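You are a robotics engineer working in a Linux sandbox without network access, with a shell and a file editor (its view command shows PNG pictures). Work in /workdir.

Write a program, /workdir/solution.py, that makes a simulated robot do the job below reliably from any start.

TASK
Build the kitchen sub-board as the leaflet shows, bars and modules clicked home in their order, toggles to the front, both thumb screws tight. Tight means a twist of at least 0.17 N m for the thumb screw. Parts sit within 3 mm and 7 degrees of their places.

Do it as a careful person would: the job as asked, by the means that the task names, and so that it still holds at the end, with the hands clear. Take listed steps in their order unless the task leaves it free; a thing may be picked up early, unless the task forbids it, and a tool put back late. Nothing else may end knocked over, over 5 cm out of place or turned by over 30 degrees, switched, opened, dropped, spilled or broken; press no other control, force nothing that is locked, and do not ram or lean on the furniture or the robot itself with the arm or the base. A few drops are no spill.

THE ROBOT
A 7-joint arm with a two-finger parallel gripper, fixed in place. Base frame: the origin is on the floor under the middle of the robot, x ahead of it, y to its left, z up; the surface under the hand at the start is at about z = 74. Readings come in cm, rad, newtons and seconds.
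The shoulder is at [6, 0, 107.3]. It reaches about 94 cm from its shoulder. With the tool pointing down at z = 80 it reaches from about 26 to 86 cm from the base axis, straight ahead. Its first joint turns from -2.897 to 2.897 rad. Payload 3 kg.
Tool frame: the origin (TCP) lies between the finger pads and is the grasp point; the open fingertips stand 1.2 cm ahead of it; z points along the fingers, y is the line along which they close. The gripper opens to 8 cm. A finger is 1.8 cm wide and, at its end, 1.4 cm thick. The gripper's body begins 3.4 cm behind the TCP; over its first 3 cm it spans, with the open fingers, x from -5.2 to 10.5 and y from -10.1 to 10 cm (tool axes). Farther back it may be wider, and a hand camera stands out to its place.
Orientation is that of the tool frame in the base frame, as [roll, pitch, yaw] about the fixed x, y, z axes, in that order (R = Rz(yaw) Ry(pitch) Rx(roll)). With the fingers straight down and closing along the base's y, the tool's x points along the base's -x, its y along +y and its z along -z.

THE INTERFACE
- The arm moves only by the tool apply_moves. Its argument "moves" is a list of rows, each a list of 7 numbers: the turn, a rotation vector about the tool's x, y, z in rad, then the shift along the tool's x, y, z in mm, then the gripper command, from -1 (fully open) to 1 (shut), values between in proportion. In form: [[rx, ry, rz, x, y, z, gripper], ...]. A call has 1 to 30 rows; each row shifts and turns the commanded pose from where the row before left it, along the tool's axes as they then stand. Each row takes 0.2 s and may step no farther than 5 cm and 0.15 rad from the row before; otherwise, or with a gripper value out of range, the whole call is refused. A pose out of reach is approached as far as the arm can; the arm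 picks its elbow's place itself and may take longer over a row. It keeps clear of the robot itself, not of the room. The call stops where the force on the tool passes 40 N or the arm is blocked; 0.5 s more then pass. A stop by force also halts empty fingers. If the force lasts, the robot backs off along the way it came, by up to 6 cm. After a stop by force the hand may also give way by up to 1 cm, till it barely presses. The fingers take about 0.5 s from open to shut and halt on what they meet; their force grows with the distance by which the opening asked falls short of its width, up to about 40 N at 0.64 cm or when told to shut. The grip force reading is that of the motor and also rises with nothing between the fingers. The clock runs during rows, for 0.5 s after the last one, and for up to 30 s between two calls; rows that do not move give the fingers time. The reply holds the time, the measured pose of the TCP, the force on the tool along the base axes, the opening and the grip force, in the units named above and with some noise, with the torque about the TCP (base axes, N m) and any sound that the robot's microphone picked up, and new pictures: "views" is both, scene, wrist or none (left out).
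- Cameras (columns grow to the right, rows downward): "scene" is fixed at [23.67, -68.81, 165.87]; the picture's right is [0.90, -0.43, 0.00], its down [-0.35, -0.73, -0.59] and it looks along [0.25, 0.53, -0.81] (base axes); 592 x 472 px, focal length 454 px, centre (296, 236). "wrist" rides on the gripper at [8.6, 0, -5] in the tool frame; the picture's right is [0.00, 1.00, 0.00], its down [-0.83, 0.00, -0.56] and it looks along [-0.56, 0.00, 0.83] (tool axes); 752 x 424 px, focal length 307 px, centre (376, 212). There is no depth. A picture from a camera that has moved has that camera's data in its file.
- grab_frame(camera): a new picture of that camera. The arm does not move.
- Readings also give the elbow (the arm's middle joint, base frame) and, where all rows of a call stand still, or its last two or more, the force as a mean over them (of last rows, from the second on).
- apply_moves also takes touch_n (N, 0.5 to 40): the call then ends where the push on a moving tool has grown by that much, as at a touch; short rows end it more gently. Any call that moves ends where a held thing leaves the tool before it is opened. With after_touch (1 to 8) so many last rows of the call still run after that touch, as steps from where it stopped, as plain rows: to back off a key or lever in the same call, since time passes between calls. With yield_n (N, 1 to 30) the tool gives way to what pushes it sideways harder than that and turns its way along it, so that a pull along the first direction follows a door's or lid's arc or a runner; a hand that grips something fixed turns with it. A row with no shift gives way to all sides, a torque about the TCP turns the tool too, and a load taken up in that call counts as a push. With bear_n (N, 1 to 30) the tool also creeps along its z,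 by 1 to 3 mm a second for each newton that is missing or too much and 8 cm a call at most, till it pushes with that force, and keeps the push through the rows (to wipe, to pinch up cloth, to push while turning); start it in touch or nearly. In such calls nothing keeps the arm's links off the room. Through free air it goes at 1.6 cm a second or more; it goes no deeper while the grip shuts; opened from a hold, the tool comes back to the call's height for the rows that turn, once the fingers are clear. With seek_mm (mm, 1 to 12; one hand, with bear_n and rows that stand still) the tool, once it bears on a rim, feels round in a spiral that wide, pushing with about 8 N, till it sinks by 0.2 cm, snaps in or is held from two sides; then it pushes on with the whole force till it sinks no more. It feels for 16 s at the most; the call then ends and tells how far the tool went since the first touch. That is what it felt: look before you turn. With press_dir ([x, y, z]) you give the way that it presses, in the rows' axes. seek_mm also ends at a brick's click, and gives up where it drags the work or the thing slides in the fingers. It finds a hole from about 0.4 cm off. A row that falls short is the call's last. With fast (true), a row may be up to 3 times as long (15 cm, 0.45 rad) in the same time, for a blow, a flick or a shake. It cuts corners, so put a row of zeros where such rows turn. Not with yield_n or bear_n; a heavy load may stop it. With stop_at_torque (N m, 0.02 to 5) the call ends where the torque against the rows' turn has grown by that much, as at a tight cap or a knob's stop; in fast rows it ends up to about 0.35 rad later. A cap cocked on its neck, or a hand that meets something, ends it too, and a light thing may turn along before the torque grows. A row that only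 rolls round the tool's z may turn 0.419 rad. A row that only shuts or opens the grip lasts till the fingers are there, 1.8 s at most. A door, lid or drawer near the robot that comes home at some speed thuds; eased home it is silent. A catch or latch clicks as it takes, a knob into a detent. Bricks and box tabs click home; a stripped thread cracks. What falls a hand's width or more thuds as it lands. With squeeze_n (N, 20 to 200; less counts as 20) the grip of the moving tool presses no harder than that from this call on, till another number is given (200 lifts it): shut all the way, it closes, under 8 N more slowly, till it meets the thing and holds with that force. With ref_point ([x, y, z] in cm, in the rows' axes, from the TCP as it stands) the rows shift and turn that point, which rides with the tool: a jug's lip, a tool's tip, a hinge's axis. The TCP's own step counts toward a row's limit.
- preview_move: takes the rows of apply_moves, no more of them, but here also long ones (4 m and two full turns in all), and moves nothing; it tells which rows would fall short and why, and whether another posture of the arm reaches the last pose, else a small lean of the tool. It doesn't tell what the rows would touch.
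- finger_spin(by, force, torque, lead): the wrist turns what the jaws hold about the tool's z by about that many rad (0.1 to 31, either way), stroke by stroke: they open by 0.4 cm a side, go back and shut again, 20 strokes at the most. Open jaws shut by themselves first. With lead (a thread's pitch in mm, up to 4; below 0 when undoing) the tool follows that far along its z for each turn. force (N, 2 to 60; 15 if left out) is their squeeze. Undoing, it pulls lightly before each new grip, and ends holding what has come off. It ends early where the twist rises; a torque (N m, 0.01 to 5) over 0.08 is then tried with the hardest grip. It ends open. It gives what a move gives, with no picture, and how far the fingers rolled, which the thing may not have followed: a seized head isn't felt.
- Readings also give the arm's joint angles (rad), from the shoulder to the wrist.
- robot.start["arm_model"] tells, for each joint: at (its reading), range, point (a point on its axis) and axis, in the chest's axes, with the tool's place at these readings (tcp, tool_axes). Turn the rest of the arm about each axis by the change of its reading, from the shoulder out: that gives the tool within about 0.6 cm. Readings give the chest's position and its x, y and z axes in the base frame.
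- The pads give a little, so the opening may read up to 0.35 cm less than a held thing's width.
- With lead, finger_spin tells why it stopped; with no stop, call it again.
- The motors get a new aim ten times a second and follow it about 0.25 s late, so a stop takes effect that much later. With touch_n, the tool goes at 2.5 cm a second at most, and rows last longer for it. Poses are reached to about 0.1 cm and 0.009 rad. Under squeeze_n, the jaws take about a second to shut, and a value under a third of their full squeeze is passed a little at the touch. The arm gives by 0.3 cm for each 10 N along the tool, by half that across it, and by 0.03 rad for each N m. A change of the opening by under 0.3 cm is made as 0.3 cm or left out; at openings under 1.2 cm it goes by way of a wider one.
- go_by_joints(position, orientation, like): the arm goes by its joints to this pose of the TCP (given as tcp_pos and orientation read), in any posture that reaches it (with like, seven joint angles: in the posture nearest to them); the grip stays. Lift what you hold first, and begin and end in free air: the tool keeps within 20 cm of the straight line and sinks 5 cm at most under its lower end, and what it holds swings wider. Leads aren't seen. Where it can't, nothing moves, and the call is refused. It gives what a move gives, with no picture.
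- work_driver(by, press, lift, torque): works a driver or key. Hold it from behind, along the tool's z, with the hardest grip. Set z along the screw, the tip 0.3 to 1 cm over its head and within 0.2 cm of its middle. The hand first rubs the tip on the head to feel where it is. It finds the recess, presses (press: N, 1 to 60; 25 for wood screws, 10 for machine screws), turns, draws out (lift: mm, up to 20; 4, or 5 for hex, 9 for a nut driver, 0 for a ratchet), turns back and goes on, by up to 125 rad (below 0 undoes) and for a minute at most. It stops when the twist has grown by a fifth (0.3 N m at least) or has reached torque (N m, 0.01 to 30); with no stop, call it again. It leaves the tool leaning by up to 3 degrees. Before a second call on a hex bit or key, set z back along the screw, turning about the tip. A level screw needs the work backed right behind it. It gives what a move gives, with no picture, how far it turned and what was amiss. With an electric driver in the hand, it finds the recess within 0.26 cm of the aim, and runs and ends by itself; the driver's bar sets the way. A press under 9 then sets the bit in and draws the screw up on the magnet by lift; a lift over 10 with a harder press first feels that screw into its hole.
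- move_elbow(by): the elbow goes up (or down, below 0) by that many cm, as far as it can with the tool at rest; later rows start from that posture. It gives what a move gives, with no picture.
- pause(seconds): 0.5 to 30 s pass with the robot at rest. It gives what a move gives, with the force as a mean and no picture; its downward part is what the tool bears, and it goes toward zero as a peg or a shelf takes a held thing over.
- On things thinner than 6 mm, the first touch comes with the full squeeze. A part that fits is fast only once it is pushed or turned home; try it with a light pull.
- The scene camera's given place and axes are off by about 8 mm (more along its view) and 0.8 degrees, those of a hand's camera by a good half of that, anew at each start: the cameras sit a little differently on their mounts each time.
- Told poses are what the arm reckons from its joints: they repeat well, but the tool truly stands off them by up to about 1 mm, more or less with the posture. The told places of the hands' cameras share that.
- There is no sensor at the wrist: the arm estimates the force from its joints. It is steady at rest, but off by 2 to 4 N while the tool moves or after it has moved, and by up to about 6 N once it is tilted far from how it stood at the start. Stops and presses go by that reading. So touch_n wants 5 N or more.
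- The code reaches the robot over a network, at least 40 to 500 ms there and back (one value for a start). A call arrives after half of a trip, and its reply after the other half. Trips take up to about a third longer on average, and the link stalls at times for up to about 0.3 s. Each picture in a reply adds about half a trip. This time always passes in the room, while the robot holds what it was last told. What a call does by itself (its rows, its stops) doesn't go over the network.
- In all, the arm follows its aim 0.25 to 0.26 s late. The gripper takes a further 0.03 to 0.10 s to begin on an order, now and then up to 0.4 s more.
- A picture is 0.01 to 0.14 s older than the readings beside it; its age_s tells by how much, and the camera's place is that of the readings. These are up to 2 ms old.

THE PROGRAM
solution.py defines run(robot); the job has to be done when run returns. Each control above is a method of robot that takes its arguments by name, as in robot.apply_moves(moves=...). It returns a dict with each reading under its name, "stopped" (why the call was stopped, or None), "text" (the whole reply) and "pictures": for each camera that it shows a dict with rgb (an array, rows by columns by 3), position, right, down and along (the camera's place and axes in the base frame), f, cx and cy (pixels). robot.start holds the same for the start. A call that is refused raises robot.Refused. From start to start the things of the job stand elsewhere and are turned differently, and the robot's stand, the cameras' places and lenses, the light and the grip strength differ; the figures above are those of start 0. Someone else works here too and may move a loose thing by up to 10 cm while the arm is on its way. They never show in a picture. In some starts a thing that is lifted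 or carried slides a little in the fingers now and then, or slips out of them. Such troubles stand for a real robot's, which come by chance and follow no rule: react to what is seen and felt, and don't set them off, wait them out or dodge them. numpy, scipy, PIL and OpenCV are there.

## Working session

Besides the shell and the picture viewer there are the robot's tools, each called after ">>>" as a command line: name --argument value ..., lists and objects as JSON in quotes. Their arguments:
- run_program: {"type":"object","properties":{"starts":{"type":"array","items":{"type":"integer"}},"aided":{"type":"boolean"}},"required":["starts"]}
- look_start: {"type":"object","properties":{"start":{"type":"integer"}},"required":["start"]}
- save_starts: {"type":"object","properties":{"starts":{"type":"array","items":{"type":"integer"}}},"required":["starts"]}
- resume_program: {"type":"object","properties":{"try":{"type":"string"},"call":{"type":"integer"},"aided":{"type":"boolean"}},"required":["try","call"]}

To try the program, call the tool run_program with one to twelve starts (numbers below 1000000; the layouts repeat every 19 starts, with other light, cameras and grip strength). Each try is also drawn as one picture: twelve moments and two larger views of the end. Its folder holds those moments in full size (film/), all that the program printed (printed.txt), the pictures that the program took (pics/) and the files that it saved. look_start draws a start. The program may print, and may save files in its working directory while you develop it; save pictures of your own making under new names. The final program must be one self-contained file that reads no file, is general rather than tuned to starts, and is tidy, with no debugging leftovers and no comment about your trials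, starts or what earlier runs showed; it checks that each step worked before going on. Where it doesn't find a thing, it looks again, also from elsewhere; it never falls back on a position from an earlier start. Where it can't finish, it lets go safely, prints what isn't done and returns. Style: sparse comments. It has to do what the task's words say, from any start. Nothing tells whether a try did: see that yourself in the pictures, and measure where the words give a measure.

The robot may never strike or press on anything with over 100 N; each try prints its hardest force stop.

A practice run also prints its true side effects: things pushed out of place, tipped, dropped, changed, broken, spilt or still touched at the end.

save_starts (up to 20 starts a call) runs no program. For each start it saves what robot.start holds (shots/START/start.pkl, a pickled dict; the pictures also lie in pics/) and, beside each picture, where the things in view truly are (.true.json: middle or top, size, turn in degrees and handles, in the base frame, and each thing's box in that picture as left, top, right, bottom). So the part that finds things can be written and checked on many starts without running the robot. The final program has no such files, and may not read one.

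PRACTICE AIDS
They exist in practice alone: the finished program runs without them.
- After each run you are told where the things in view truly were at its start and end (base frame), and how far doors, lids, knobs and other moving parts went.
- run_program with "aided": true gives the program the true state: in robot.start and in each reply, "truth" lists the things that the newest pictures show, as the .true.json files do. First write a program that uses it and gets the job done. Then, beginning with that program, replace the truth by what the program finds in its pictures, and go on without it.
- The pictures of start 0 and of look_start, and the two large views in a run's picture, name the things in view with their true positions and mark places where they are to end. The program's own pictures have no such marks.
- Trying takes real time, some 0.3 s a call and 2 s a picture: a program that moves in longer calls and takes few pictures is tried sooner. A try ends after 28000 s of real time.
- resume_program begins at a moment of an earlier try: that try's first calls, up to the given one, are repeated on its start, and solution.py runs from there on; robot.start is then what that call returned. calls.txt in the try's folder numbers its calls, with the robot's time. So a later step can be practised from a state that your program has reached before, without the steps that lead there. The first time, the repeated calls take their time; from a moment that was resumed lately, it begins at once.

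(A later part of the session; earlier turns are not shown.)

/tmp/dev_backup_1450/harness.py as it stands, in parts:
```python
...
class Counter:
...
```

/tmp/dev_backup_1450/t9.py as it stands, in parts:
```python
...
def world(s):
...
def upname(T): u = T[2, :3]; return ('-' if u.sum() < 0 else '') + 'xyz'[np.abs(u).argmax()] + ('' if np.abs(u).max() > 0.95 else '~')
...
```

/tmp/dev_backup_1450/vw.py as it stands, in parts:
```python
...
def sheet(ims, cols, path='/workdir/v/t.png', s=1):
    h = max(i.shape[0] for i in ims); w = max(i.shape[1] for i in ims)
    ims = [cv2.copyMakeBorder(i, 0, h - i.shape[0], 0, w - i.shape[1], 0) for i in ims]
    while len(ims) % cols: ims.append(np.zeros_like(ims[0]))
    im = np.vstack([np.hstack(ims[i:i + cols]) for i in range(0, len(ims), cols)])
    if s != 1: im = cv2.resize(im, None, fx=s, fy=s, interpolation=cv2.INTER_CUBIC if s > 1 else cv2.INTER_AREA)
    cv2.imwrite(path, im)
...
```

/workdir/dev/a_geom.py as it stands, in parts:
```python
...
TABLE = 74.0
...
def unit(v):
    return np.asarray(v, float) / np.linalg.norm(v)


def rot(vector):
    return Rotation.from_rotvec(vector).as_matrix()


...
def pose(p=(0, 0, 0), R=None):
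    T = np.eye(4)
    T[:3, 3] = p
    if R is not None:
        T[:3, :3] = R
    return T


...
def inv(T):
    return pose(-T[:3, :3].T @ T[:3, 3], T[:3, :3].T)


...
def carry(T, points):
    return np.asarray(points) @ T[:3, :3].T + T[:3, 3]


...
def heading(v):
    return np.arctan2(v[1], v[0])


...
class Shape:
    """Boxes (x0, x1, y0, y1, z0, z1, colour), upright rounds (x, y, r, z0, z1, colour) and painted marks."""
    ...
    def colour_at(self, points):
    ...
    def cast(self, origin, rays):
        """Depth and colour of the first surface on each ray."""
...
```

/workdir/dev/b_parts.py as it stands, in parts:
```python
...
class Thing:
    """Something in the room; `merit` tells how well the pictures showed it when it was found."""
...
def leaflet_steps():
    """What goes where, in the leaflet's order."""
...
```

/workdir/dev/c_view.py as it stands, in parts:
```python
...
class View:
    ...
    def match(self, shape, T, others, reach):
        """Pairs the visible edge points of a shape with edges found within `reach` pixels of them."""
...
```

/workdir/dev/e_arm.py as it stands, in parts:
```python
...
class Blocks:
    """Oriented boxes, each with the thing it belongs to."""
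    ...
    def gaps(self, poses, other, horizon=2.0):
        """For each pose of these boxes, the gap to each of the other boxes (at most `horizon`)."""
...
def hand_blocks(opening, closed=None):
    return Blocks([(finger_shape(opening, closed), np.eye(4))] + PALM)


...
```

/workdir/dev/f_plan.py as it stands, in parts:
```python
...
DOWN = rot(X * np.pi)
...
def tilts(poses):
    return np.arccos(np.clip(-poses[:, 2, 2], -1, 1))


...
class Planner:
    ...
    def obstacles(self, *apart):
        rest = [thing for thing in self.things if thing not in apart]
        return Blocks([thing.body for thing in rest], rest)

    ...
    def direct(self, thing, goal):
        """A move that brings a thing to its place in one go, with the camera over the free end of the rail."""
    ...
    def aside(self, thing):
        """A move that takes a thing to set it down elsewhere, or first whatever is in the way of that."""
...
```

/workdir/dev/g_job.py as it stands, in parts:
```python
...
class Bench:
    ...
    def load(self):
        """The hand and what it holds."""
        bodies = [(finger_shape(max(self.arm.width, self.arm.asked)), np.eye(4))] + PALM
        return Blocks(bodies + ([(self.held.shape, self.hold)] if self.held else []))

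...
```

```bash
cd /workdir; sed -n '/earth bar/,$p' runs/032_start72/log.txt | sed -E 's/ +/ /g; s/\[ /[/g; s/ \]/]/g' | cut -c1-190 | head -170; ls runs/032_start72
```

```text
206 == earth bar final [-2.68 0. 3.14] 0.82 [0.07] [59.55 15.73 75.13] t=473
208 short [-0.02 0.04 0.62] [0. -0. 0.] [0.04 0.41 0.2 2.14 -0.15 0.61 -2.01] [0.89] False
210 relook 0.64/0.59 [-0.8 0.45 0.] 0.07
213 second 0.50 [0.34 0.04 0.33] 0.10
214 width 0.81 25.00 off [0.21 0. 0.53] [0.04 0.06 0.23]
219 in hand 0.71 0.71 [-0.35 0.15 -0.45] [-0.03 -0.34 0.01]
221 TROUBLE it slipped out of the fingers [57.67 40.35 86.67] t=505
233 add earth bar 0.45 [52.63 60.97 75.18] [-0. -0. 1.]
233 anyhow earth bar [0.79 0.64 0.35 0.35] [0, 9]
233 add earth bar 0.79 [58.13 36.62 76.25] [-0. -1. 0.01]
233 == drag earth bar [58.13 36.62 76.25] [58.03 36.52 78.15] [-1.3 -0.75 0.]
235 relook 0.74/0.60 [-0.17 0.38 0.] 0.00
239 dragged [-1.18 -0.68 0.06] [4.3 1.6 7.8] 
252 anyhow earth bar [0.73 0.58 0.54 0.47] [0, 2]
252 add earth bar 0.73 [57.73 36.47 76.25] [0. -1. 0.]
252 == drag earth bar [57.73 36.47 76.25] [57.64 36.37 78.14] [-1.3 -0.75 0.]
254 relook 0.72/0.60 [-0.39 0.1 0.] 0.00
258 dragged [-1.08 -0.79 0.1] [1.5 0.4 7.5] 
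262 short [-0.02 0.11 0.33] [-0. -0. 0.] [0.67 0.28 0.01 2. 0. 0.86 1.2] [0.88] False
272 anyhow earth bar [0.79 0.64 0.36 0.34] [0, 6]
272 add earth bar 0.79 [57.54 36.41 76.26] [-0.01 -1. 0.01]
272 == drag earth bar [57.54 36.41 76.26] [57.44 36.31 78.16] [-0. -1.5 0.]
274 relook 0.63/0.60 [-0.47 0.7 0.] 0.25
278 dragged [0.16 -1.4 0.03] [-1.7 -0.5 8.8] 
291 anyhow earth bar [0.79 0.58 0.45 0.44] [0, 6]
291 add earth bar 0.79 [57.96 36.01 76.26] [-0. -1. 0.01]
291 == drag earth bar [57.96 36.01 76.26] [57.86 35.91 78.15] [-1.5 0. 0.]
293 relook 0.83/0.60 [0.14 0.49 0.] 0.05
298 dragged [-1.1 -0.02 0.06] [4.9 -1.4 7.] 
303 short [-0.2 -0.02 0.24] [0. 0. -0.] [0.5 0.33 0.13 1.9 -0.05 1.02 0.03] [1.14] False
311 anyhow earth bar [0.78 0.58 0.53 0.43] [0, 6]
311 add earth bar 0.78 [57.7 36.27 76.27] [0. -1. -0.]
311 == drag earth bar [57.7 36.27 76.27] [57.61 36.17 78.16] [-1.5 0. 0.]
314 relook 0.65/0.60 [0.1 -0.13 -0.] 0.03
318 dragged [-1.37 0.12 0.02] [3.3 -2.9 7.] 
330 anyhow earth bar [0.81 0.58 0.56 0.41] [0, 5]
330 add earth bar 0.81 [57.34 36.6 76.29] [-0. -1. 0.01]
330 == drag earth bar [57.34 36.6 76.29] [57.24 36.5 78.18] [-0. -1.5 0.]
332 relook 0.84/0.60 [-0.02 0.68 0.] 0.01
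337 dragged [-0.01 -1.27 0.01] [-0.3 3.8 6.6] 
349 anyhow earth bar [0.78 0.63 0.62 0.57] [0, 4]
349 add earth bar 0.78 [57.63 36.33 76.28] [-0. 1. 0.01]
349 == drag earth bar [57.63 36.33 76.28] [57.54 36.23 78.18] [-1.5 0. 0.]
351 relook 0.79/0.60 [-0.55 0.23 -0.] 0.05
356 dragged [-1.17 -0. 0.03] [3. -2.4 8.4] 
368 anyhow earth bar [0.79 0.59 0.59 0.5] [0, 6]
368 add earth bar 0.79 [57.34 36.61 76.26] [-0. -1. -0.]
368 == drag earth bar [57.34 36.61 76.26] [57.25 36.82 78.15] [0.75 -1.3 0.]
370 relook 0.86/0.60 [0.08 0.39 0.] 0.03
375 dragged [0.7 -1.1 0.06] [-0.4 2. 6.7] 
387 anyhow earth bar [0.79 0.56 0.41 0.39] [0, 6]
387 add earth bar 0.79 [57.92 36.15 76.26] [-0. 1. -0.]
387 == drag earth bar [57.92 36.15 76.26] [58.13 35.75 78.15] [0.75 -1.3 0.]
390 relook 0.68/0.60 [0.19 -0.14 -0.] 0.19
395 dragged [0.72 -1.36 0.03] [-1.6 2.5 6.1] 
407 anyhow earth bar [0.78 0.61 0.39 0.33] [0, 7]
407 add earth bar 0.78 [58.6 35.45 76.23] [0. -1. -0.]
407 == drag earth bar [58.6 35.45 76.23] [58.51 35.35 78.12] [-1.5 0. 0.]
409 relook 0.70/0.60 [-0.49 0.13 0.] 0.03
414 dragged [-1.24 -0.02 0.09] [5.3 -1.5 7.5] 
418 short [-0.15 -0.01 0.28] [0. 0. -0.] [0.84 0.3 -0.18 1.98 0.07 0.87 1.15] [0.88] False
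428 anyhow earth bar [0.79 0.62 0.53 0.41] [0, 6]
428 add earth bar 0.79 [58.22 35.7 76.26] [-0. -1. 0.]
428 == drag earth bar [58.22 35.7 76.26] [58.13 35.61 78.15] [-1.5 0. 0.]
430 relook 0.74/0.60 [-0.09 -0.05 -0.] 0.07
434 dragged [-1.24 0.09 0.07] [4.3 -0.6 8.7] 
438 short [-0.1 -0.07 0.33] [0. -0. 0.] [0.78 0.3 -0.11 1.98 0.05 0.87 1.17] [0.88] False
448 anyhow earth bar [0.8 0.59 0.47 0.44] [0, 6]
448 add earth bar 0.80 [57.92 36.03 76.25] [-0. -1. 0.]
448 == drag earth bar [57.92 36.03 76.25] [58.13 35.64 78.14] [0.75 -1.3 0.]
450 relook 0.78/0.60 [-0.28 0.58 -0.] 0.07
454 dragged [0.8 -1.18 0.06] [-2.1 1. 6.7] 
466 anyhow earth bar [0.75 0.51 0.41 0.4] [0, 6, 10]
466 add earth bar 0.75 [58.6 35.56 76.21] [0. 1. 0.04]
466 == drag earth bar [58.6 35.56 76.21] [58.5 35.46 78.13] [-1.3 -0.75 0.]
468 relook 0.60/0.60 [-0.11 0.81 0.] 0.11
472 dragged [-0.89 -0.42 0.08] [4.6 1.6 6.9] 
476 short [-0.11 -0.14 0.34] [0. 0. 0.] [0.75 0.3 -0.09 1.98 0.03 0.87 1.18] [0.88] False
486 anyhow earth bar [0.76 0.45 0.41 0.37] [0, 7]
486 add earth bar 0.76 [58.44 35.5 76.29] [-0. -1. -0.01]
486 == drag earth bar [58.44 35.5 76.29] [58.65 35.4 78.19] [-1.3 0.75 0.]
488 relook 0.82/0.60 [0.15 0.3 -0.] 0.08
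492 dragged [-1.29 0.74 0.01] [-0.2 -3.7 7.9] 
504 anyhow earth bar [0.8 0.55 0.49 0.4] [0, 4]
504 add earth bar 0.80 [57.97 36.08 76.3] [0. 1. 0.01]
504 == drag earth bar [57.97 36.08 76.3] [58.48 36.29 78.19] [-1.3 -0.75 0.]
506 relook 0.72/0.60 [0.02 0.24 -0.] 0.05
510 dragged [-1.08 -0.69 0.01] [2.6 0. 7.] 
514 short [-0.02 0.08 0.31] [-0. 0. 0.] [0.71 0.28 -0.04 2. 0.02 0.85 1.19] [0.88] False
524 anyhow earth bar [0.79 0.63 0.56 0.44] [0, 5]
524 add earth bar 0.79 [57.88 36.06 76.27] [0. -1. 0.]
524 == drag earth bar [57.88 36.06 76.27] [57.18 35.96 78.17] [-1.5 0. 0.]
526 relook 0.85/0.60 [-0.13 0.49 -0.] 0.03
530 dragged [-1.31 0.1 0.04] [3.3 -1.8 7.2] 
537 short [-0.04 -0.07 0.31] [-0. 0. -0.] [0.63 0.94 -0.01 0.88 0.01 1.81 -0.01] [0.38] False
543 anyhow earth bar [0.79 0.58 0.5 0.42] [0, 6]
543 add earth bar 0.79 [57.53 36.42 76.28] [-0.01 -1. 0.02]
543 == drag earth bar [57.53 36.42 76.28] [56.83 36.32 78.18] [-1.5 0. 0.]
545 relook 0.71/0.60 [-0.52 0.29 0.] 0.21
549 dragged [-1.23 -0.01 0.02] [6. 1.7 5.6] 
557 short [-0.09 0.07 0.4] [0. -0. -0.] [0.61 0.94 0.04 0.89 -0.03 1.81 0.01] [0.39] False
563 anyhow earth bar [0.78 0.61 0.41 0.35] [0, 5]
563 add earth bar 0.78 [57.25 36.69 76.27] [-0. -1. 0.01]
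563 == drag earth bar [57.25 36.69 76.27] [57.15 36.89 78.16] [0.75 -1.3 0.]
566 relook 0.67/0.60 [0.09 -0.12 -0.] 0.05
570 dragged [0.72 -1.38 0.01] [-1.9 2.3 6.5] 
582 anyhow earth bar [0.78 0.39 0.35 0.33] [0, 5]
582 add earth bar 0.78 [57.86 36.15 76.28] [-0. -1. 0.01]
582 == drag earth bar [57.86 36.15 76.28] [58.67 36.66 78.18] [-1.3 -0.75 0.]
584 relook 0.82/0.60 [-0. 0.31 0.] 0.15
588 dragged [-1.04 -0.65 0.02] [1.6 0.3 8.] 
593 short [-0.02 -0.02 0.31] [0. -0. -0.] [0.69 0.32 -0.08 1.91 0.03 1.02 -0.03] [1.12] False
601 anyhow earth bar [0.78 0.63 0.56 0.56] [0, 5]
601 add earth bar 0.78 [57.81 36.13 76.28] [0. 1. 0.02]
601 == drag earth bar [57.81 36.13 76.28] [58.62 36.63 78.18] [-1.3 -0.75 0.]
603 relook 0.71/0.60 [-0.17 0.42 -0.] 0.04
607 dragged [-1.01 -0.65 0.01] [3.3 -0.7 7.6] 
619 short [-0.02 0.02 0.33] [-0. 0. 0.] [0.38 0.34 0.23 1.93 -0.23 0.82 -2.04] [1.1] False
621 anyhow earth bar [0.77 0.61 0.46 0.4] [0, 6]
621 add earth bar 0.77 [57.77 36.16 76.25] [-0. -1. 0.01]
621 == drag earth bar [57.77 36.16 76.25] [57.68 35.46 78.14] [-0. -1.5 0.]
623 relook 0.71/0.60 [-0.5 0.49 0.] 0.01
627 dragged [-0.04 -1.36 0.08] [1.2 1.8 -0.5] stopped in row 20: the force on the tool passed its limit at 40 N (the readings are from after the stop); the commanded pose is now the measured
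640 anyhow earth bar [0.78 0.49 0.44 0.41] [0, 5]
640 add earth bar 0.78 [58.07 35.94 76.25] [-0. -1. -0.]
640 == drag earth bar [58.07 35.94 76.25] [58.87 36.15 78.15] [-1.5 0. 0.]
642 relook 0.73/0.60 [0.05 0.64 -0.] 0.06
646 dragged [-1.43 0.03 0.05] [2.4 -2.2 6.3] 
651 short [0.1 0.01 0.29] [-0. -0. -0.] [0.64 0.33 -0.02 1.9 0.01 1.02 -0.01] [1.14] False
659 anyhow earth bar [0.79 0.48 0.42 0.36] [0, 7]
659 add earth bar 0.79 [57.7 36.22 76.28] [0. 1. 0.01]
659 == drag earth bar [57.7 36.22 76.28] [57.3 37.03 78.18] [0.75 -1.3 0.]
661 relook 0.77/0.60 [0.15 0.53 0.] 0.01
665 dragged [0.36 -0.22 0.03] [0.7 -0.2 -0.5] stopped in row 9: the force on the tool passed its limit at 40 N (the readings are from after the stop); the commanded pose is now the measured 
677 anyhow earth bar [0.78 0.49 0.43 0.42] [0, 4]
677 add earth bar 0.78 [57.9 36.14 76.24] [0. -1. -0.]
677 == drag earth bar [57.9 36.14 76.24] [58.7 36.64 78.13] [-1.3 -0.75 0.]
680 relook 0.71/0.60 [0.3 -0.06 -0.] 0.31
685 dragged [-1.21 -0.74 0.02] [3.4 0.6 7.5] 
688 short [0.24 0.06 0.41] [-0. 0. 0.] [0.9 0.29 -0.24 2.01 0.09 0.85 1.14] [0.88] False
698 anyhow earth bar [0.78 0.6 0.49 0.46] [0, 6]
698 add earth bar 0.78 [57.79 36.16 76.24] [0. 1. -0.]
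698 == drag earth bar [57.79 36.16 76.24] [58.3 36.97 78.13] [-0.75 -1.3 0.]
700 relook 0.75/0.60 [-0.01 0.35 -0.] 0.01
704 dragged [-0.69 -1.03 0.04] [-1.2 2.6 8.] 
709 short [-0.04 -0.12 0.29] [0. -0. 0.] [0.73 0.33 -0.14 1.9 0.05 1.03 -0.03] [1.13] False
717 anyhow earth bar [0.77 0.69 0.6 0.48] [0, 5]
717 add earth bar 0.77 [57.82 36.11 76.22] [0. 1. 0.02]
717 == drag earth bar [57.82 36.11 76.22] [58.93 36.01 78.12] [-1.5 0. 0.]
719 relook 0.71/0.60 [-0.3 -0.01 0.] 0.01
724 dragged [-1.44 0.02 0.11] [3.5 -1.4 7.7] 
730 short [0.09 0. 0.29] [-0. 0. -0.] [0.69 0.32 -0.07 1.91 0.03 1.02 -0.02] [1.13] False
738 anyhow earth bar [0.8 0.41 0.4 0.34] [0, 6]
738 add earth bar 0.80 [57.56 36.39 76.28] [-0. -1. 0.01]
738 == drag earth bar [57.56 36.39 76.28] [57.46 37.2 78.18] [-0. -1.5 0.]
741 relook 0.78/0.60 [0.07 -0.08 -0.] 0.03
745 dragged [0.12 -1.26 0.02] [-0.2 4.1 8.4] 
748 short [-0.08 0.05 0.37] [-0. -0. -0.] [0.9 0.31 -0.26 1.98 0.11 0.87 1.12] [0.88] False
758 anyhow earth bar [0.75 0.61 0.59 0.58] [0, 5]
758 add earth bar 0.75 [57.88 36.05 76.22] [0. 1. 0.]
758 == drag earth bar [57.88 36.05 76.22] [57.78 37.16 78.11] [-0. -1.5 0.]
760 relook 0.69/0.60 [-0.24 0.43 0.] 0.06
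764 dragged [0.08 -1.35 0.09] [-0.9 2.1 8.4] 
774 short [-0.12 -0.06 0.28] [0.01 0. -0.] [0.45 0.3 0.08 1.97 -0.04 0.87 -1.17] [1.07] False
778 anyhow earth bar [0.76 0.57 0.41 0.34] [0, 5]
778 add earth bar 0.76 [58.2 35.77 76.24] [0. -1. -0.]
778 == drag earth bar [58.2 35.77 76.24] [59. 35.67 78.13] [-1.5 0. 0.]
781 relook 0.73/0.60 [0.05 -0.16 -0.] 0.28
786 dragged [-1.15 -0.09 0.05] [4. -1.6 7.6] 
789 short [-0.1 0.05 0.3] [-0. -0.01 0.] [0.96 0.31 -0.3 1.98 0.13 0.87 1.11] [0.88] False
calls.txt
film
film.png
log.txt
pics
printed.txt
solution.py
stock0126.pkl
stock0233.pkl
stock0252.pkl
stock0272.pkl
stock0291.pkl
stock0311.pkl
stock0330.pkl
stock0349.pkl
stock0368.pkl
stock0387.pkl
stock0407.pkl
stock0428.pkl
stock0448.pkl
stock0466.pkl
stock0486.pkl
stock0504.pkl
stock0524.pkl
stock0543.pkl
stock0563.pkl
stock0582.pkl
stock0601.pkl
stock0621.pkl
stock0640.pkl
stock0659.pkl
stock0677.pkl
stock0698.pkl
stock0717.pkl
stock0738.pkl
stock0758.pkl
stock0778.pkl
stock0799.pkl
v0046_grasp.pkl
v0051_hand.pkl
v0054_hand.pkl
v0065_after.pkl
v0071_grasp.pkl
v0076_hand.pkl
v0079_hand.pkl
v0084_hand.pkl
v0093_after.pkl
v0100_grasp.pkl
v0107_hand.pkl
v0110_hand.pkl
v0131_grasp.pkl
v0137_hand.pkl
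v0140_hand.pkl
v0149_after.pkl
v0157_grasp.pkl
v0163_hand.pkl
v0166_hand.pkl
v0174_after.pkl
v0180_grasp.pkl
v0187_hand.pkl
v0190_hand.pkl
v0206_after.pkl
v0213_grasp.pkl
v0219_hand.pkl
```

View /workdir/runs/032_start72/film.png

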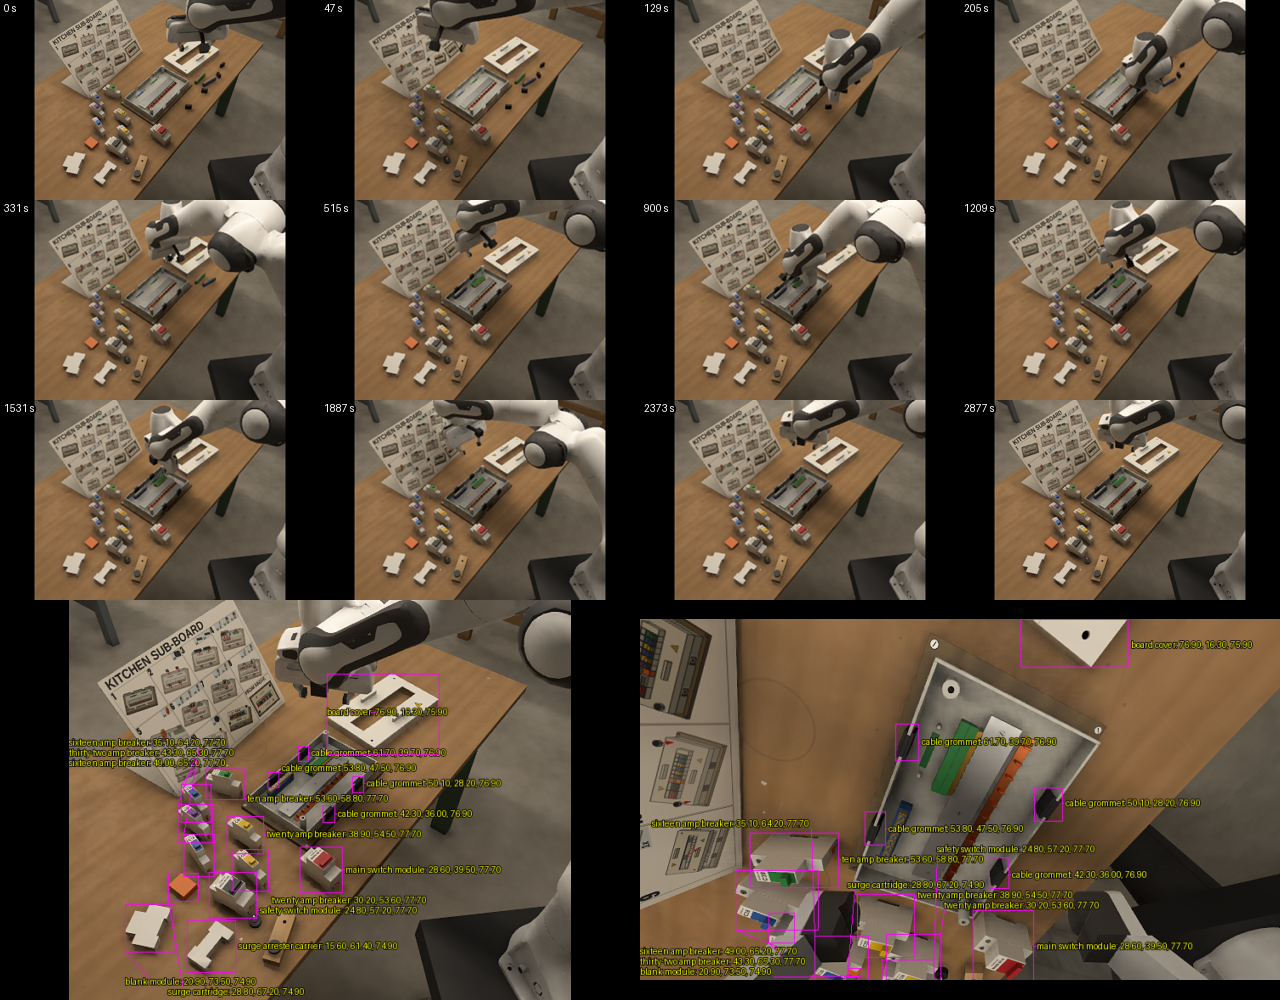

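```bash
cd /workdir/dev; python -m pip list 2>/dev/null | head -40; which gcc g++ cc; cat ds.py core.py st.py t23.py; for r in 69 75 83; do echo "-- $r"; grep -A6 -E 'TROUBLE' ../runs/032_start$r/log.txt | grep -E 'TROUBLE|add |==|caught|blocked' | sed -E 's/ +/ /g; s/\[ /[/g; s/ \]/]/g' | cut -c1-150; done
```

```text
from core import *
def survey(s):
    d = pickle.load(open(glob.glob('/workdir/runs/00[5-8]_start%d/survey.pkl' % s)[0], 'rb'))
    mount = np.eye(4)
    if os.path.exists('/workdir/dev/cal/%d.pkl' % s):
        mount, d['case'] = pickle.load(open('/workdir/dev/cal/%d.pkl' % s, 'rb'))
    vs = []
    for p, T, w in d['data']:
        v = View(p, mount, T); v.opening = w; v.hide_fingers(0.15 if mount[:3, 3].any() else 0.7); vs.append(v)
    d['views'] = vs; d['mount'] = mount
    return d
NAMES = {'cable grommet': GROMMET, 'board cover': COVER, 'ten amp breaker': C10, 'twenty amp breaker': C20, 'sixteen amp breaker': C16, 'thirty-two amp breaker': C32,
         'blank module': BLANK, 'main switch module': MAIN, 'safety switch module': SAFETY, 'surge arrester carrier': CARRIER, 'surge cartridge': CARTRIDGE, 'neutral bar': NEUTRAL, 'earth bar': EARTH}
KIND = {k.name: k for k in LOOSE + [BLOCK, CASE, LEAFLET]}
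def crop(v, p, half, size=300, items=()):
    u = v.project(p); r = half * 307 / np.linalg.norm(v.camera[:3, 3] - p); k = size / 2 / r
    im = cv2.warpAffine(np.ascontiguousarray(v.rgb[..., ::-1]), np.array([[k, 0, size / 2 - k * u[0]], [0, k, size / 2 - k * u[1]]]), (size, size), flags=cv2.INTER_CUBIC)
    for sh, T in items:
        m = v.match(sh, T, [], 2)
        for q, w in zip(v.project(carry(T, m.points)), m.weight): cv2.circle(im, tuple(np.round(((q - u) * k + size / 2) * 16).astype(int)), 12, (0, 255, 0) if w > 0.15 else (255, 0, 255), -1, cv2.LINE_AA, 4)
    return im
from vw import *
import os
_src=''.join(open(_f).read() for _f in sorted(glob.glob('/workdir/dev/[a-z]_*.py'))); open('/tmp/all%d.py' % (os.getpid() % 4),'w').write(_src); exec(compile(_src, '/tmp/all%d.py' % (os.getpid() % 4), 'exec'))
def note(*a): print(*a)
def keep(*a): pass
np.set_printoptions(precision=2,suppress=True,linewidth=170)
def overlay(v,items,s=2,crop=False,g=1.0):
    im=cv2.resize(cv2.convertScaleAbs(v.rgb[...,::-1],alpha=g),None,fx=s,fy=s,interpolation=cv2.INTER_CUBIC); al=[np.zeros((0,2))]
    for sh,T in items:
        m=v.match(sh,T,[i for i in items if i[1] is not T],2); uv=v.project(carry(T,m.points)); al.append(uv)
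        for p,w in zip(uv,m.weight): cv2.circle(im,tuple(np.round(((p+0.5)*s-0.5)*16).astype(int)),9,(0,255,0) if w>0.15 else (255,0,255),-1,cv2.LINE_AA,4)
    al=np.vstack(al)
    if crop and len(al):
        a=np.maximum((al.min(0)-12)*s,0).astype(int);b=((al.max(0)+12)*s).astype(int); im=im[a[1]:b[1],a[0]:b[0]]
    return im
def stock_dump(*a): pass
from ds import *
def stock(run, n):
    d = pickle.load(open(glob.glob('/workdir/runs/%s/stock%04d.pkl' % (run.replace(':', '_start'), n))[0], 'rb'))
    vs = []
    for x in d['views']:
        v = View(dict(rgb=x['rgb'], right=X, down=Y, along=Z, position=0 * X, f=x['f'], cx=376, cy=212), d['mount'], x['tool']); v.opening = x['opening']; v.hide_fingers(0.15); vs.append(v)
    things = []
    for n_, T, m, f in d['things']:
        t = Thing(KIND[n_], T, m); t.fitted = f; things.append(t)
    return d, vs, things
if __name__ == '__main__':
    d, vs, things = stock(sys.argv[1], int(sys.argv[2])); half = float(sys.argv[3]) if len(sys.argv) > 3 else 14
    p = np.array(eval(sys.argv[4])) if len(sys.argv) > 4 else d['point']
    print(d['point'], len(vs))
    sheet([crop(v, p, half, 440) for v in views_of(vs, p, 6)], 3)
from t9 import *
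s = int(sys.argv[1]); P, case = world(s); rng = np.random.default_rng(1)
P.things[:] = P.things[:2]
for t in P.things[:1]: t.fitted = True
sp = P.spots; loc = carry(inv(case), np.c_[sp[:, :2], np.full(len(sp), TABLE)]); print('table in case frame', loc.min(0), loc.max(0), 'case', case[:3, 3])
kind = next(k for k in LOOSE if k.name.startswith(sys.argv[2])); place = next(x.place for x in leaflet_steps() if x.kind is kind)
r = np.linalg.norm(sp[:, :2] - P.model.shoulder[:2], axis=1); blocks = P.obstacles()
free = blocks.distances(np.c_[sp[:, :2], np.full(len(sp), TABLE + 1)]).min(1) > kind.shape.radius + 0.3
lo, hi = map(float, sys.argv[3:5])
for k in rng.choice(np.flatnonzero(free & (r > lo) & (r < hi) & (sp[:, 2] > 1.5)), int(sys.argv[5])):
    rest = kind.rests()[rng.integers(bool(kind.perch), len(kind.rests()))]; thing = Thing(kind, flat(*sp[k, :2], TABLE, rng.uniform(0, 6.3)) @ rest); thing.facing_known = True; P.things.append(thing); t = time.time()
    m = P.direct(thing, case @ place) or P.aside(thing); dr = None if m else P.drag(thing)
    print('r %.0f' % r[k], loc[k, :2], upname(thing.T), ('final' if m.final else 'rough' if m.rough else 'aside') + ' %.0f' % np.degrees(tilts(np.array([m.source @ m.grip]))[0]) if m else 'drag %s %.0f' % (dr[1], np.degrees(tilts(dr[0][None])[0])) if dr else 'NONE', '%.0fs' % (time.time() - t), flush=True)
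    P.things.remove(thing)
-- 69
157 TROUBLE the grommet does not go in [58.01 50.42 81.2] t=390
176 == grommet final [0. 0. 1.66] 0.98 [0.] [70.52 13.67 75.23] t=433
302 TROUBLE it slipped out of the fingers [51.73 25.5 87.79] t=707
315 add earth bar 0.88 [46.72 29.82 74.69] [0. 1. 0.]
315 == earth bar aside [2.01 -1.05 1.18] 2.36 [30.] [46.72 29.82 74.69] t=739
430 TROUBLE the surge carrier is not where it was [6.42 69.87 88.44] t=980
443 add surge carrier 0.73 [7.61 83.35 74.87] [1. 0. -0.]
448 == surge carrier aside [1.01 0.71 1.76] 2.52 [15.] [7.6 83.4 74.87] t=1032
477 TROUBLE it slipped out of the fingers [11.12 70.18 91.] t=1090
489 add surge carrier 0.79 [6.24 65.6 74.87] [1. -0. -0.]
491 == surge carrier aside [1.01 3.18 4.66] 1.81 [30.] [6.22 65.59 74.87] t=1122
519 TROUBLE it slipped out of the fingers [16.79 67.65 89.17] t=1183
531 add surge carrier 0.76 [14.45 77.01 74.87] [-1. -0. -0.]
531 add thumb screw 0.36 [29.9 58.41 76.1] [0. -0. 1.]
542 add thumb screw 0.64 [29.9 58.41 76.1] [0. 0. 1.]
559 TROUBLE it slipped out of the fingers [6.49 79.03 81.59] t=1304
572 add surge carrier 0.73 [4.37 76.44 76.2] [0. 0. 1.]
577 == surge carrier final [0.51 3.18 4.5] 1.81 [0.] [4.38 76.44 76.2] t=1352
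839 TROUBLE it slipped out of the fingers [34.12 57.84 90.9] t=1882
852 add 16 A breaker 0.32 [34.63 60.47 74.87] [-1. 0. -0.]
852 add 10 A breaker 0.74 [40.99 66.64 77.69] [-0. -0. 1.]
852 add 16 A breaker 0.71 [34.74 60.39 75.65] [-0.99 -0.13 0.06]
852 == drag 16 A breaker [34.74 60.39 75.65] [34.54 60.58 77.93] [-1.3 0.75 0.]
1000 TROUBLE it slipped out of the fingers [16.61 74.96 89.64] t=2258
1012 add blank module 0.69 [9.59 79.67 77.3] [0. -0. 1.]
1015 == blank module final [0.51 0. 5.78] 4.48 [0.] [9.63 79.68 77.3] t=2300
-- 75
276 TROUBLE it slipped out of the fingers [0.66 62.19 92.85] t=664
288 add surge carrier 0.76 [-5.33 65.83 74.87] [-1. -0. -0.]
294 == surge carrier aside [-1.01 3.18 4.66] 1.81 [30.] [-5.32 65.81 74.87] t=718
303 TROUBLE it slipped out of the fingers [-0.42 63.86 88.58] t=740
315 add surge carrier 0.77 [-5.51 71.44 74.87] [1. -0. 0.]
320 == surge carrier aside [1.01 -3.18 4.66] 1.81 [45.] [-5.5 71.39 74.87] t=786
346 TROUBLE it slipped out of the fingers [13.03 56.07 89.38] t=848
359 add surge carrier 0.74 [8.49 60.64 76.2] [0. 0. 1.]
361 == surge carrier final [0.51 -3.18 4.5] 1.81 [0.] [8.49 60.66 76.2] t=890
527 TROUBLE it slipped out of the fingers [35.84 53.28 90.53] t=1239
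540 add 20 A breaker 0.69 [35.42 50.97 77.69] [-0. -0. 1.]
540 == 20 A breaker final [0.51 0. 5.78] 4.48 [0.] [35.42 50.97 77.69] t=1271
-- 83
122 TROUBLE it slipped out of the fingers [48.76 38.15 86.35] t=341
134 add grommet 0.61 [48.66 34.68 76.97] [1. 0.01 -0.01]
134 == grommet aside [-1.63 0. 2.3] 0.98 [55.63] [48.66 34.68 76.97] t=367
192 TROUBLE the neutral bar does not come with the fingers [43.64 8.29 75.89] t=521
205 add neutral bar 0.77 [43.49 8.59 74.69] [0. 1. 0.]
205 == neutral bar aside [-0.67 -1.05 1.18] 2.36 [30.] [43.49 8.59 74.69] t=553
578 TROUBLE it slipped out of the fingers [4.94 67.18 81.86] t=1359
590 add 16 A breaker 0.66 [4.52 67.3 77.69] [0. 0. 1.]
590 == 16 A breaker final [0.25 0. 6.63] 4.48 [0.] [4.52 67.3 77.69] t=1392which: no gcc in (/usr/local/sbin:/usr/local/bin:/usr/sbin:/usr/bin:/sbin:/bin)
which: no g++ in (/usr/local/sbin:/usr/local/bin:/usr/sbin:/usr/bin:/sbin:/bin)
which: no cc in (/usr/local/sbin:/usr/local/bin:/usr/sbin:/usr/bin:/sbin:/bin)
```

```bash
cd /workdir; cat > dev/sl.py <<'E'
import glob, re, collections, sys
tk, sl = collections.Counter(), collections.Counter(); per = {}
for d in sorted(sum((glob.glob('/workdir/runs/%s_start*' % r) for r in sys.argv[1:]), [])):
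    cur = None; n = s = 0
    for l in open(d + '/log.txt'):
        m = re.match(r'\d+ == (.*) (final|aside|rough) \[(.*?)\] (\S+)', l)
        if m:
            k = m.group(1); k = 'breaker' if 'breaker' in k or 'blank' in k else 'bar' if 'bar' in k else k
            cur = (k, m.group(2), round(float(m.group(4)), 1)); tk[cur] += 1; n += 1
        if 'TROUBLE it slipped' in l or 'has slid' in l: sl[cur] += 1; s += 1
    per[d[-11:]] = (s, n)
for k in sorted(tk): print(k, sl[k], '/', tk[k])
print(per)
E
python dev/sl.py 026 027 028 029 032; python -c "
import pkgutil; print([m.name for m in pkgutil.iter_modules() if not m.name.startswith('_')][-400:])" | tr ',' '\n' | grep -iE 'mujoco|bullet|numba|ode|torch|jax|matplotlib|sklearn|trimesh' 
```

```text
('bar', 'aside', 1.4) 1 / 17
('bar', 'aside', 2.4) 2 / 21
('bar', 'final', 0.8) 5 / 55
('breaker', 'aside', 1.7) 1 / 15
('breaker', 'aside', 4.5) 0 / 22
('breaker', 'aside', 6.1) 0 / 7
('breaker', 'final', 4.5) 21 / 193
('breaker', 'rough', 5.1) 0 / 1
('cover', 'final', 0.7) 1 / 25
('grommet', 'aside', 1.0) 1 / 5
('grommet', 'aside', 2.5) 0 / 1
('grommet', 'aside', 2.9) 0 / 4
('grommet', 'final', 1.0) 8 / 104
('grommet', 'final', 2.9) 0 / 6
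('main switch', 'aside', 4.5) 0 / 3
('main switch', 'aside', 6.1) 0 / 1
('main switch', 'final', 4.5) 0 / 24
('safety switch', 'aside', 4.5) 0 / 4
('safety switch', 'final', 4.5) 0 / 24
('surge carrier', 'aside', 1.8) 8 / 37
('surge carrier', 'aside', 2.5) 0 / 7
('surge carrier', 'final', 1.8) 3 / 27
('surge cartridge', 'aside', 1.7) 0 / 1
('surge cartridge', 'aside', 3.6) 2 / 7
('surge cartridge', 'aside', 4.5) 4 / 39
('surge cartridge', 'final', 4.5) 3 / 28
('thumb screw', 'aside', 0.4) 0 / 4
('thumb screw', 'final', 2.4) 0 / 48
('thumb screw', 'rough', 1.8) 0 / 1
('thumb screw', 'rough', 2.4) 0 / 1
{'026_start33': (0, 27), '026_start35': (5, 35), '026_start36': (2, 31), '026_start37': (0, 26), '026_start46': (2, 29), '027_start39': (0, 25), '027_start40': (0, 25), '027_start42': (4, 34), '027_start43': (1, 26), '027_start44': (1, 24), '028_start45': (0, 26), '028_start47': (6, 38), '028_start48': (5, 32), '028_start50': (3, 40), '028_start53': (0, 26), '029_start54': (5, 34), '029_start55': (4, 32), '029_start56': (3, 29), '029_start57': (0, 27), '029_start58': (5, 31), '032_start69': (6, 41), '032_start70': (0, 27), '032_start72': (2, 7), '032_start75': (4, 30), '032_start83': (2, 30)}
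 'code'
 'codecs'
 'codeop'
 'opcode'
 'unicodedata'
 'mujoco'
```

```bash
cd /workdir/dev; export OMP_NUM_THREADS=1 OPENBLAS_NUM_THREADS=1; cat > drop.py <<'E'
# own toy drop model built from the shapes in b_parts.py
from t9 import *
os.environ.setdefault('MUJOCO_GL', 'disable')
import mujoco
def geoms(shape, extra=''):
    out = []
    for lo, hi, r in zip(shape.lo[:shape.solids], shape.hi[:shape.solids], shape.round):
        c, h = (lo + hi) / 200, np.maximum((hi - lo) / 200, 2e-4)
        out.append('<geom type="%s" pos="%f %f %f" size="%s" %s/>' % ('cylinder' if r else 'box', *c, '%f %f' % (h[0], h[2]) if r else '%f %f %f' % tuple(h), extra))
    return ''.join(out)
def body(shape, T, free=False):
    q = Rotation.from_matrix(T[:3, :3]).as_quat()[[3, 0, 1, 2]]
    return '<body pos="%f %f %f" quat="%f %f %f %f">%s%s</body>' % (*(T[:3, 3] / 100), *q, '<freejoint/>' * free, geoms(shape))
UNDER = Shape([(-11.1, 11.1, -1.3, 1.3, 1.6, 2.22, 0)])
def model(things, kind, case):
    xml = '<mujoco><option timestep="0.0005" cone="elliptic"/><default><geom friction="0.5 0.002 0.0002" condim="6" solref="0.002 1" density="900"/></default><worldbody><geom type="plane" pos="0 0 0.74" size="3 3 1"/>'
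    xml += ''.join(body(*t.body) for t in things) + body(UNDER, case) + body(kind.shape, np.eye(4), True) + '</worldbody></mujoco>'
    return mujoco.MjModel.from_xml_string(xml)
def drop(m, T, rng, spin=6, speed=0.15):
    d = mujoco.MjData(m); d.qpos[:3] = T[:3, 3] / 100; d.qpos[3:] = Rotation.from_matrix(T[:3, :3]).as_quat()[[3, 0, 1, 2]]
    d.qvel[:] = np.r_[rng.normal(0, speed, 2), 0, rng.normal(0, spin, 3)]
    for k in range(12):
        mujoco.mj_step(m, d, 1000)
        if np.abs(d.qvel).max() < 0.01: break
    return pose(d.qpos[:3] * 100, Rotation.from_quat(d.qpos[[4, 5, 6, 3]]).as_matrix())
def stage(s, n):
    """World of layout s with the first n steps done, and the thing of step n taken out."""
    P, case = world(s); steps = leaflet_steps(); P.things[0].fitted = True
    for st in steps[:n + 1]:
        th = min((x for x in P.things if x.kind is st.kind and not x.fitted), key=lambda x: np.linalg.norm(x.middle - P.model.shoulder))
        th.T, th.fitted = case @ st.place, True
    P.things.remove(th)
    return P, case, steps[n]
if __name__ == '__main__':
    rng = np.random.default_rng(int(sys.argv[1])); out = []
    for n in range(len(leaflet_steps())):
        for k in range(int(sys.argv[2])):
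            s = int(rng.integers(19)); P, case, st = stage(s, n); m = model(P.things, st.kind, case)
            for tries in range(20):
                at = st.place[:3, 3] * (1, 1, 0) + np.r_[rng.normal(0, 1.5, 2), 0] if rng.random() < 0.6 else np.r_[rng.uniform(-13, 13), rng.uniform(-8, 8), 0]
                T = case @ pose(at + Z * (rng.uniform(6, 11) if n < 9 else 11), rot(Z * rng.normal(0, 0.3)) @ rot(rng.normal(0, 0.25, 3)))
                T = drop(m, T, rng); mid = carry(inv(case) @ T, st.kind.shape.middle)
                if (np.abs(mid[:2]) < (14.5, 9.3)).all(): out.append((s, n, T)); break
    pickle.dump(out, open('/tmp/drops%s.pkl' % sys.argv[1], 'wb')); print(len(out))
E
time python drop.py 1 12
cat > t29.py <<'E'
from drop import *
cases = pickle.load(open('/tmp/drops%s.pkl' % sys.argv[1], 'rb')); part, parts = int(sys.argv[2]), int(sys.argv[3]); only = eval(sys.argv[4]) if len(sys.argv) > 4 else None
for i, (s, n, T) in enumerate(cases):
    if i % parts != part or only is not None and i not in only: continue
    P, case, st = stage(s, n); th = Thing(st.kind, T); P.things.append(th); t = time.time(); L = inv(case) @ T
    m = P.direct(th, case @ st.place) or P.aside(th)
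    res = ('final' if m.final else 'rough' if m.rough else 'aside') if m else 'NOGRIP'
    if m and m.rough: res += ' w%.1f t%.0f' % (m.width, np.degrees(tilts((m.source @ m.grip)[None])[0]))
    print(i, 'step', n, st.kind.name[:9], carry(L, st.kind.shape.middle).round(1), upname(T), 'tilt %.0f' % np.degrees(np.arccos(np.abs(T[2, :3]).max())), 'yaw %.0f' % np.degrees(heading(L[:, np.abs(L[2, :3]).argmin()])), res, '%.0fs' % (time.time() - t), flush=True)
E
(timeout 500 python t29.py 1 0 2 > /tmp/c0.txt 2>&1 & timeout 500 python t29.py 1 1 2 > /tmp/c1.txt 2>&1; wait); sort -n /tmp/c0.txt /tmp/c1.txt | grep -E 'NOGRIP|Error'; cat /tmp/c0.txt /tmp/c1.txt | wc -l
```

```text
240
0 step 0 grommet [-10.2   3.3   2.1] y tilt 0 yaw -149 NOGRIP 14s
17 step 1 grommet [11.6 -6.2  3. ] -x tilt 0 yaw 38 NOGRIP 14s
26 step 2 grommet [9.8 6.2 3. ] x tilt 0 yaw 69 NOGRIP 17s
28 step 2 grommet [-10.3  -4.8   2.2] -y tilt 4 yaw -23 NOGRIP 15s
36 step 3 grommet [11.4  7.4  3. ] -x tilt 0 yaw 94 NOGRIP 19s
38 step 3 grommet [10.8  4.1  2.1] -y tilt 0 yaw -178 NOGRIP 14s
39 step 3 grommet [-11.3  -3.3   2.8] -y~ tilt 23 yaw 62 NOGRIP 15s
40 step 3 grommet [11.5  4.1  2.1] -y tilt 0 yaw -0 NOGRIP 14s
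49 step 4 neutral b [-8.   2.9  2.3] -y tilt 0 yaw -0 NOGRIP 7s
51 step 4 neutral b [-4.7  3.9  2.3] y tilt 0 yaw 8 NOGRIP 5s
53 step 4 neutral b [-3.4  3.8  2.5] -y~ tilt 26 yaw -16 NOGRIP 2s
54 step 4 neutral b [0.4 4.2 2.3] -y tilt 0 yaw -4 NOGRIP 5s
55 step 4 neutral b [-3.1 -5.   2.9] z~ tilt 44 yaw -13 NOGRIP 1s
60 step 5 earth bar [7.3 4.6 2.7] -y~ tilt 27 yaw 18 NOGRIP 3s
66 step 5 earth bar [3.7 3.7 2.3] y tilt 0 yaw 11 NOGRIP 4s
68 step 5 earth bar [7.4 5.3 3.4] y~ tilt 38 yaw 26 NOGRIP 1s
233 step 19 thumb scr [1.  3.5 8.2] -y~ tilt 38 yaw 109 NOGRIP 49s
240
real	0m14.315s
user	0m13.919s
sys	0m0.116s
```

```bash
cd /workdir/dev; export OMP_NUM_THREADS=1 OPENBLAS_NUM_THREADS=1; cat > t30.py <<'E'
from drop import *
cases = pickle.load(open('/tmp/drops1.pkl', 'rb'))
def cloud(shape):
    points = np.mgrid[tuple(slice(a + 0.01, b, (b - a - 0.02) / int((b - a) / 0.1) - 1e-6) for a, b in zip(shape.low, shape.high))].reshape(3, -1).T
    return points[shape.colour_at(points) >= 0] - shape.middle
def brute(P, th, cell=0.12):
    shape = th.shape; pts = cloud(shape); n = int((shape.radius + 1.3) / cell) + 1; blocks = P.obstacles(th); res = []
    Rs = [('L', rot(Z * t) @ rot(Y * l) @ DOWN) for t in np.arange(24) * np.pi / 12 for l in 0.3 * np.arange(-2, 3)]
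    for ax in np.r_[th.T[:3, :3].T, -th.T[:3, :3].T]:
        if abs(ax[2]) < 0.72:
            x = unit(np.cross(ax, -Z)); R0 = np.c_[x, ax, np.cross(x, ax)]
            Rs += [('A', R0 @ rot(Y * l)) for l in 0.15 * np.arange(-6, 7)]
    for tag, Rw in Rs:
        R = th.T[:3, :3].T @ Rw; x, y, z = (pts @ R).T
        sides = np.full((2, 2 * n + 1, 2 * n + 1), -99.0)
        for side, sign in zip(sides, (1, -1)): np.maximum.at(side, tuple(np.round(np.array([x, z - 0.22]) / cell).astype(int) + n), sign * y)
        sides = ndimage.grey_closing(sides, (1, 2, 2))
        area = 3.2 * ndimage.uniform_filter((sides[0] > -99) * 1.0, 15)
        s2 = ndimage.maximum_filter(sides, (1, 15, 15)); width = s2.sum(0); taper = width - ndimage.minimum_filter(width, 3)
        ij = np.argwhere((area > 0.15) & (width > 0.7) & (width < 6.5) & (taper < 0.12)); ij = ij[ij[:, 0] % 2 == 0]
        if not len(ij): continue
        i, j = ij.T; spots = np.c_[(i - n) * cell, (s2[0, i, j] - s2[1, i, j]) / 2, (j - n) * cell]
        poses = np.tile(pose(R=Rw), (len(ij), 1, 1)); poses[:, :3, 3] = th.middle + spots @ Rw.T
        w = np.ceil(width[i, j] / 0.1) * 0.1
        for ww in np.unique(w):
            k = np.flatnonzero(w == ww)
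            room = hand_blocks(ww + 0.5, ww).gaps(poses[k], blocks, 0.3).min(1); k = k[room > 0.03]
            if len(k):
                room = P.gaps(poses[k], ww + 0.5, ww, blocks).min(1) * (hand_blocks(ww + 0.5, ww + 0.2).gaps(poses[k], Blocks([th.body]), 0.3).min(1) > 0.05)
                res += [(area[i[a], j[a]], r, ww, tag, np.degrees(tilts(poses[a][None])[0]), np.abs(R[:, 1]).max()) for a, r in zip(k, room) if r > 0.03]
    return res
for i in eval(sys.argv[1]):
    s, n, T = cases[i]; P, case, st = stage(s, n); th = Thing(st.kind, T); P.things.append(th); t = time.time()
    res = brute(P, th); out = []
    for lim in (0.03, 0.08, 0.15):
        r = [x for x in res if x[1] > lim and x[5] > 0.9]
        out.append('%.2f: ' % lim + ('a%.2f w%.1f %s t%.0f c%.2f' % tuple(np.array(max(r, key=lambda x: x[0] * x[5] ** 4), object)[[0, 2, 3, 4, 5]]) if r else '-'))
    print(i, st.kind.name[:4], carry(inv(case) @ T, st.kind.shape.middle).round(1), upname(T), ' | '.join(out), '%.0fs' % (time.time() - t), flush=True)
E
(timeout 560 python t30.py "[0,17,26,28,49,51,53,54]" > /tmp/c0.txt 2>&1 & timeout 560 python t30.py "[36,38,39,40,55,60,66,68]" > /tmp/c1.txt 2>&1; wait); sort -n /tmp/c0.txt /tmp/c1.txt
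```

```text
0 grom [-10.2   3.3   2.1] y 0.03: a0.43 w2.9 A t0 c1.00 | 0.08: a0.16 w2.5 A t9 c1.00 | 0.15: - 1s
17 grom [11.6 -6.2  3. ] -x 0.03: a0.43 w1.0 A t0 c1.00 | 0.08: a0.16 w1.0 A t52 c1.00 | 0.15: - 1s
26 grom [9.8 6.2 3. ] x 0.03: a1.07 w2.6 L t0 c0.99 | 0.08: a1.07 w2.6 L t0 c0.99 | 0.15: a0.68 w2.6 L t17 c0.99 2s
28 grom [-10.3  -4.8   2.2] -y 0.03: a1.05 w3.4 L t34 c0.93 | 0.08: a1.05 w3.5 L t17 c0.93 | 0.15: a0.31 w3.0 L t0 c0.99 2s
36 grom [11.4  7.4  3. ] -x 0.03: a0.37 w2.6 L t0 c0.98 | 0.08: - | 0.15: - 2s
38 grom [10.8  4.1  2.1] -y 0.03: - | 0.08: - | 0.15: - 1s
39 grom [-11.3  -3.3   2.8] -y~ 0.03: a0.73 w2.8 L t0 c0.92 | 0.08: a0.73 w2.8 L t0 c0.92 | 0.15: - 2s
40 grom [11.5  4.1  2.1] -y 0.03: - | 0.08: - | 0.15: - 1s
49 neut [-8.   2.9  2.3] -y 0.03: a1.07 w2.4 A t0 c1.00 | 0.08: a1.07 w2.4 A t0 c1.00 | 0.15: a0.70 w2.4 A t9 c1.00 3s
51 neut [-4.7  3.9  2.3] y 0.03: a1.07 w2.4 A t0 c1.00 | 0.08: a1.07 w2.6 L t0 c0.99 | 0.15: a0.43 w1.8 A t0 c1.00 2s
53 neut [-3.4  3.8  2.5] -y~ 0.03: a0.17 w1.8 A t28 c1.00 | 0.08: a0.17 w1.8 A t28 c1.00 | 0.15: a0.17 w1.8 A t28 c1.00 3s
54 neut [0.4 4.2 2.3] -y 0.03: a1.07 w2.4 A t0 c1.00 | 0.08: a1.07 w2.5 L t0 c1.00 | 0.15: a0.43 w1.8 A t0 c1.00 3s
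55 neut [-3.1 -5.   2.9] z~ 0.03: - | 0.08: - | 0.15: - 4s
60 eart [7.3 4.6 2.7] -y~ 0.03: - | 0.08: - | 0.15: - 2s
66 eart [3.7 3.7 2.3] y 0.03: a1.07 w2.4 A t0 c1.00 | 0.08: a1.07 w2.4 A t0 c1.00 | 0.15: a0.43 w1.8 A t0 c1.00 2s
68 eart [7.4 5.3 3.4] y~ 0.03: - | 0.08: - | 0.15: - 2s
```

```bash
cd /workdir/dev; export OMP_NUM_THREADS=1 OPENBLAS_NUM_THREADS=1; cat > rn.py <<'E'
from drop import *
PAL = np.array([(90, 140, 190), (230, 230, 230), (50, 50, 50), (0, 0, 220), (0, 120, 255), (0, 220, 240), (60, 170, 60), (220, 90, 30), (160, 40, 140), (150, 200, 210), (170, 170, 170)], float)
def render(bodies, point, az, el, half=7, size=260):
    along = np.array([np.cos(az) * np.cos(el), np.sin(az) * np.cos(el), -np.sin(el)]); right = np.array([np.sin(az), -np.cos(az), 0]); down = np.cross(along, right)
    g = np.linspace(-half, half, size); u, v = np.meshgrid(g, g); eye = point - 200 * along
    rays = along + (u.ravel()[:, None] * right + v.ravel()[:, None] * down) / 200
    depth = (TABLE - eye[2]) / rays[:, 2]; col = np.zeros(len(rays), int)
    for sh, T in bodies:
        if np.linalg.norm(carry(T, sh.middle) - point) > sh.radius + 2 * half: continue
        d, c = sh.cast(carry(inv(T), eye), rays @ T[:3, :3]); f = d < depth; depth[f], col[f] = d[f], c[f]
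    p = (eye + depth[:, None] * rays).reshape(size, size, 3); nrm = np.cross(np.gradient(p, axis=0), np.gradient(p, axis=1)); nrm /= np.linalg.norm(nrm, axis=2, keepdims=True) + 1e-9
    sh = 0.45 + 0.55 * np.abs(nrm @ unit((0.3, 0.5, 0.8))); sh *= 0.75 + 0.25 * np.clip((p[..., 2] - TABLE - 1.6) / 2, 0, 1)
    return (PAL[col].reshape(size, size, 3) * sh[..., None]).astype(np.uint8)
def show(P, case, th, extra=(), label=''):
    h = heading(case[:, 0]); ims = [render([t.body for t in P.things] + list(extra), th.middle, h + a, e) for a, e in ((np.pi / 2, 1.55), (0.3, 0.75))]
    cv2.putText(ims[0], label, (3, 16), 0, 0.55, (0, 0, 255), 2); return ims
if __name__ == '__main__':
    cases = pickle.load(open('/tmp/drops%s.pkl' % sys.argv[1], 'rb')); ims = []
    for i in eval(sys.argv[2]):
        s, n, T = cases[i]; P, case, st = stage(s, n); th = Thing(st.kind, T); P.things.append(th); ims += show(P, case, th, label=str(i))
    sheet(ims, 4)
E
python rn.py 1 "[53,55,60,68,38,36,17,233]"
```

```text
(no output)
```

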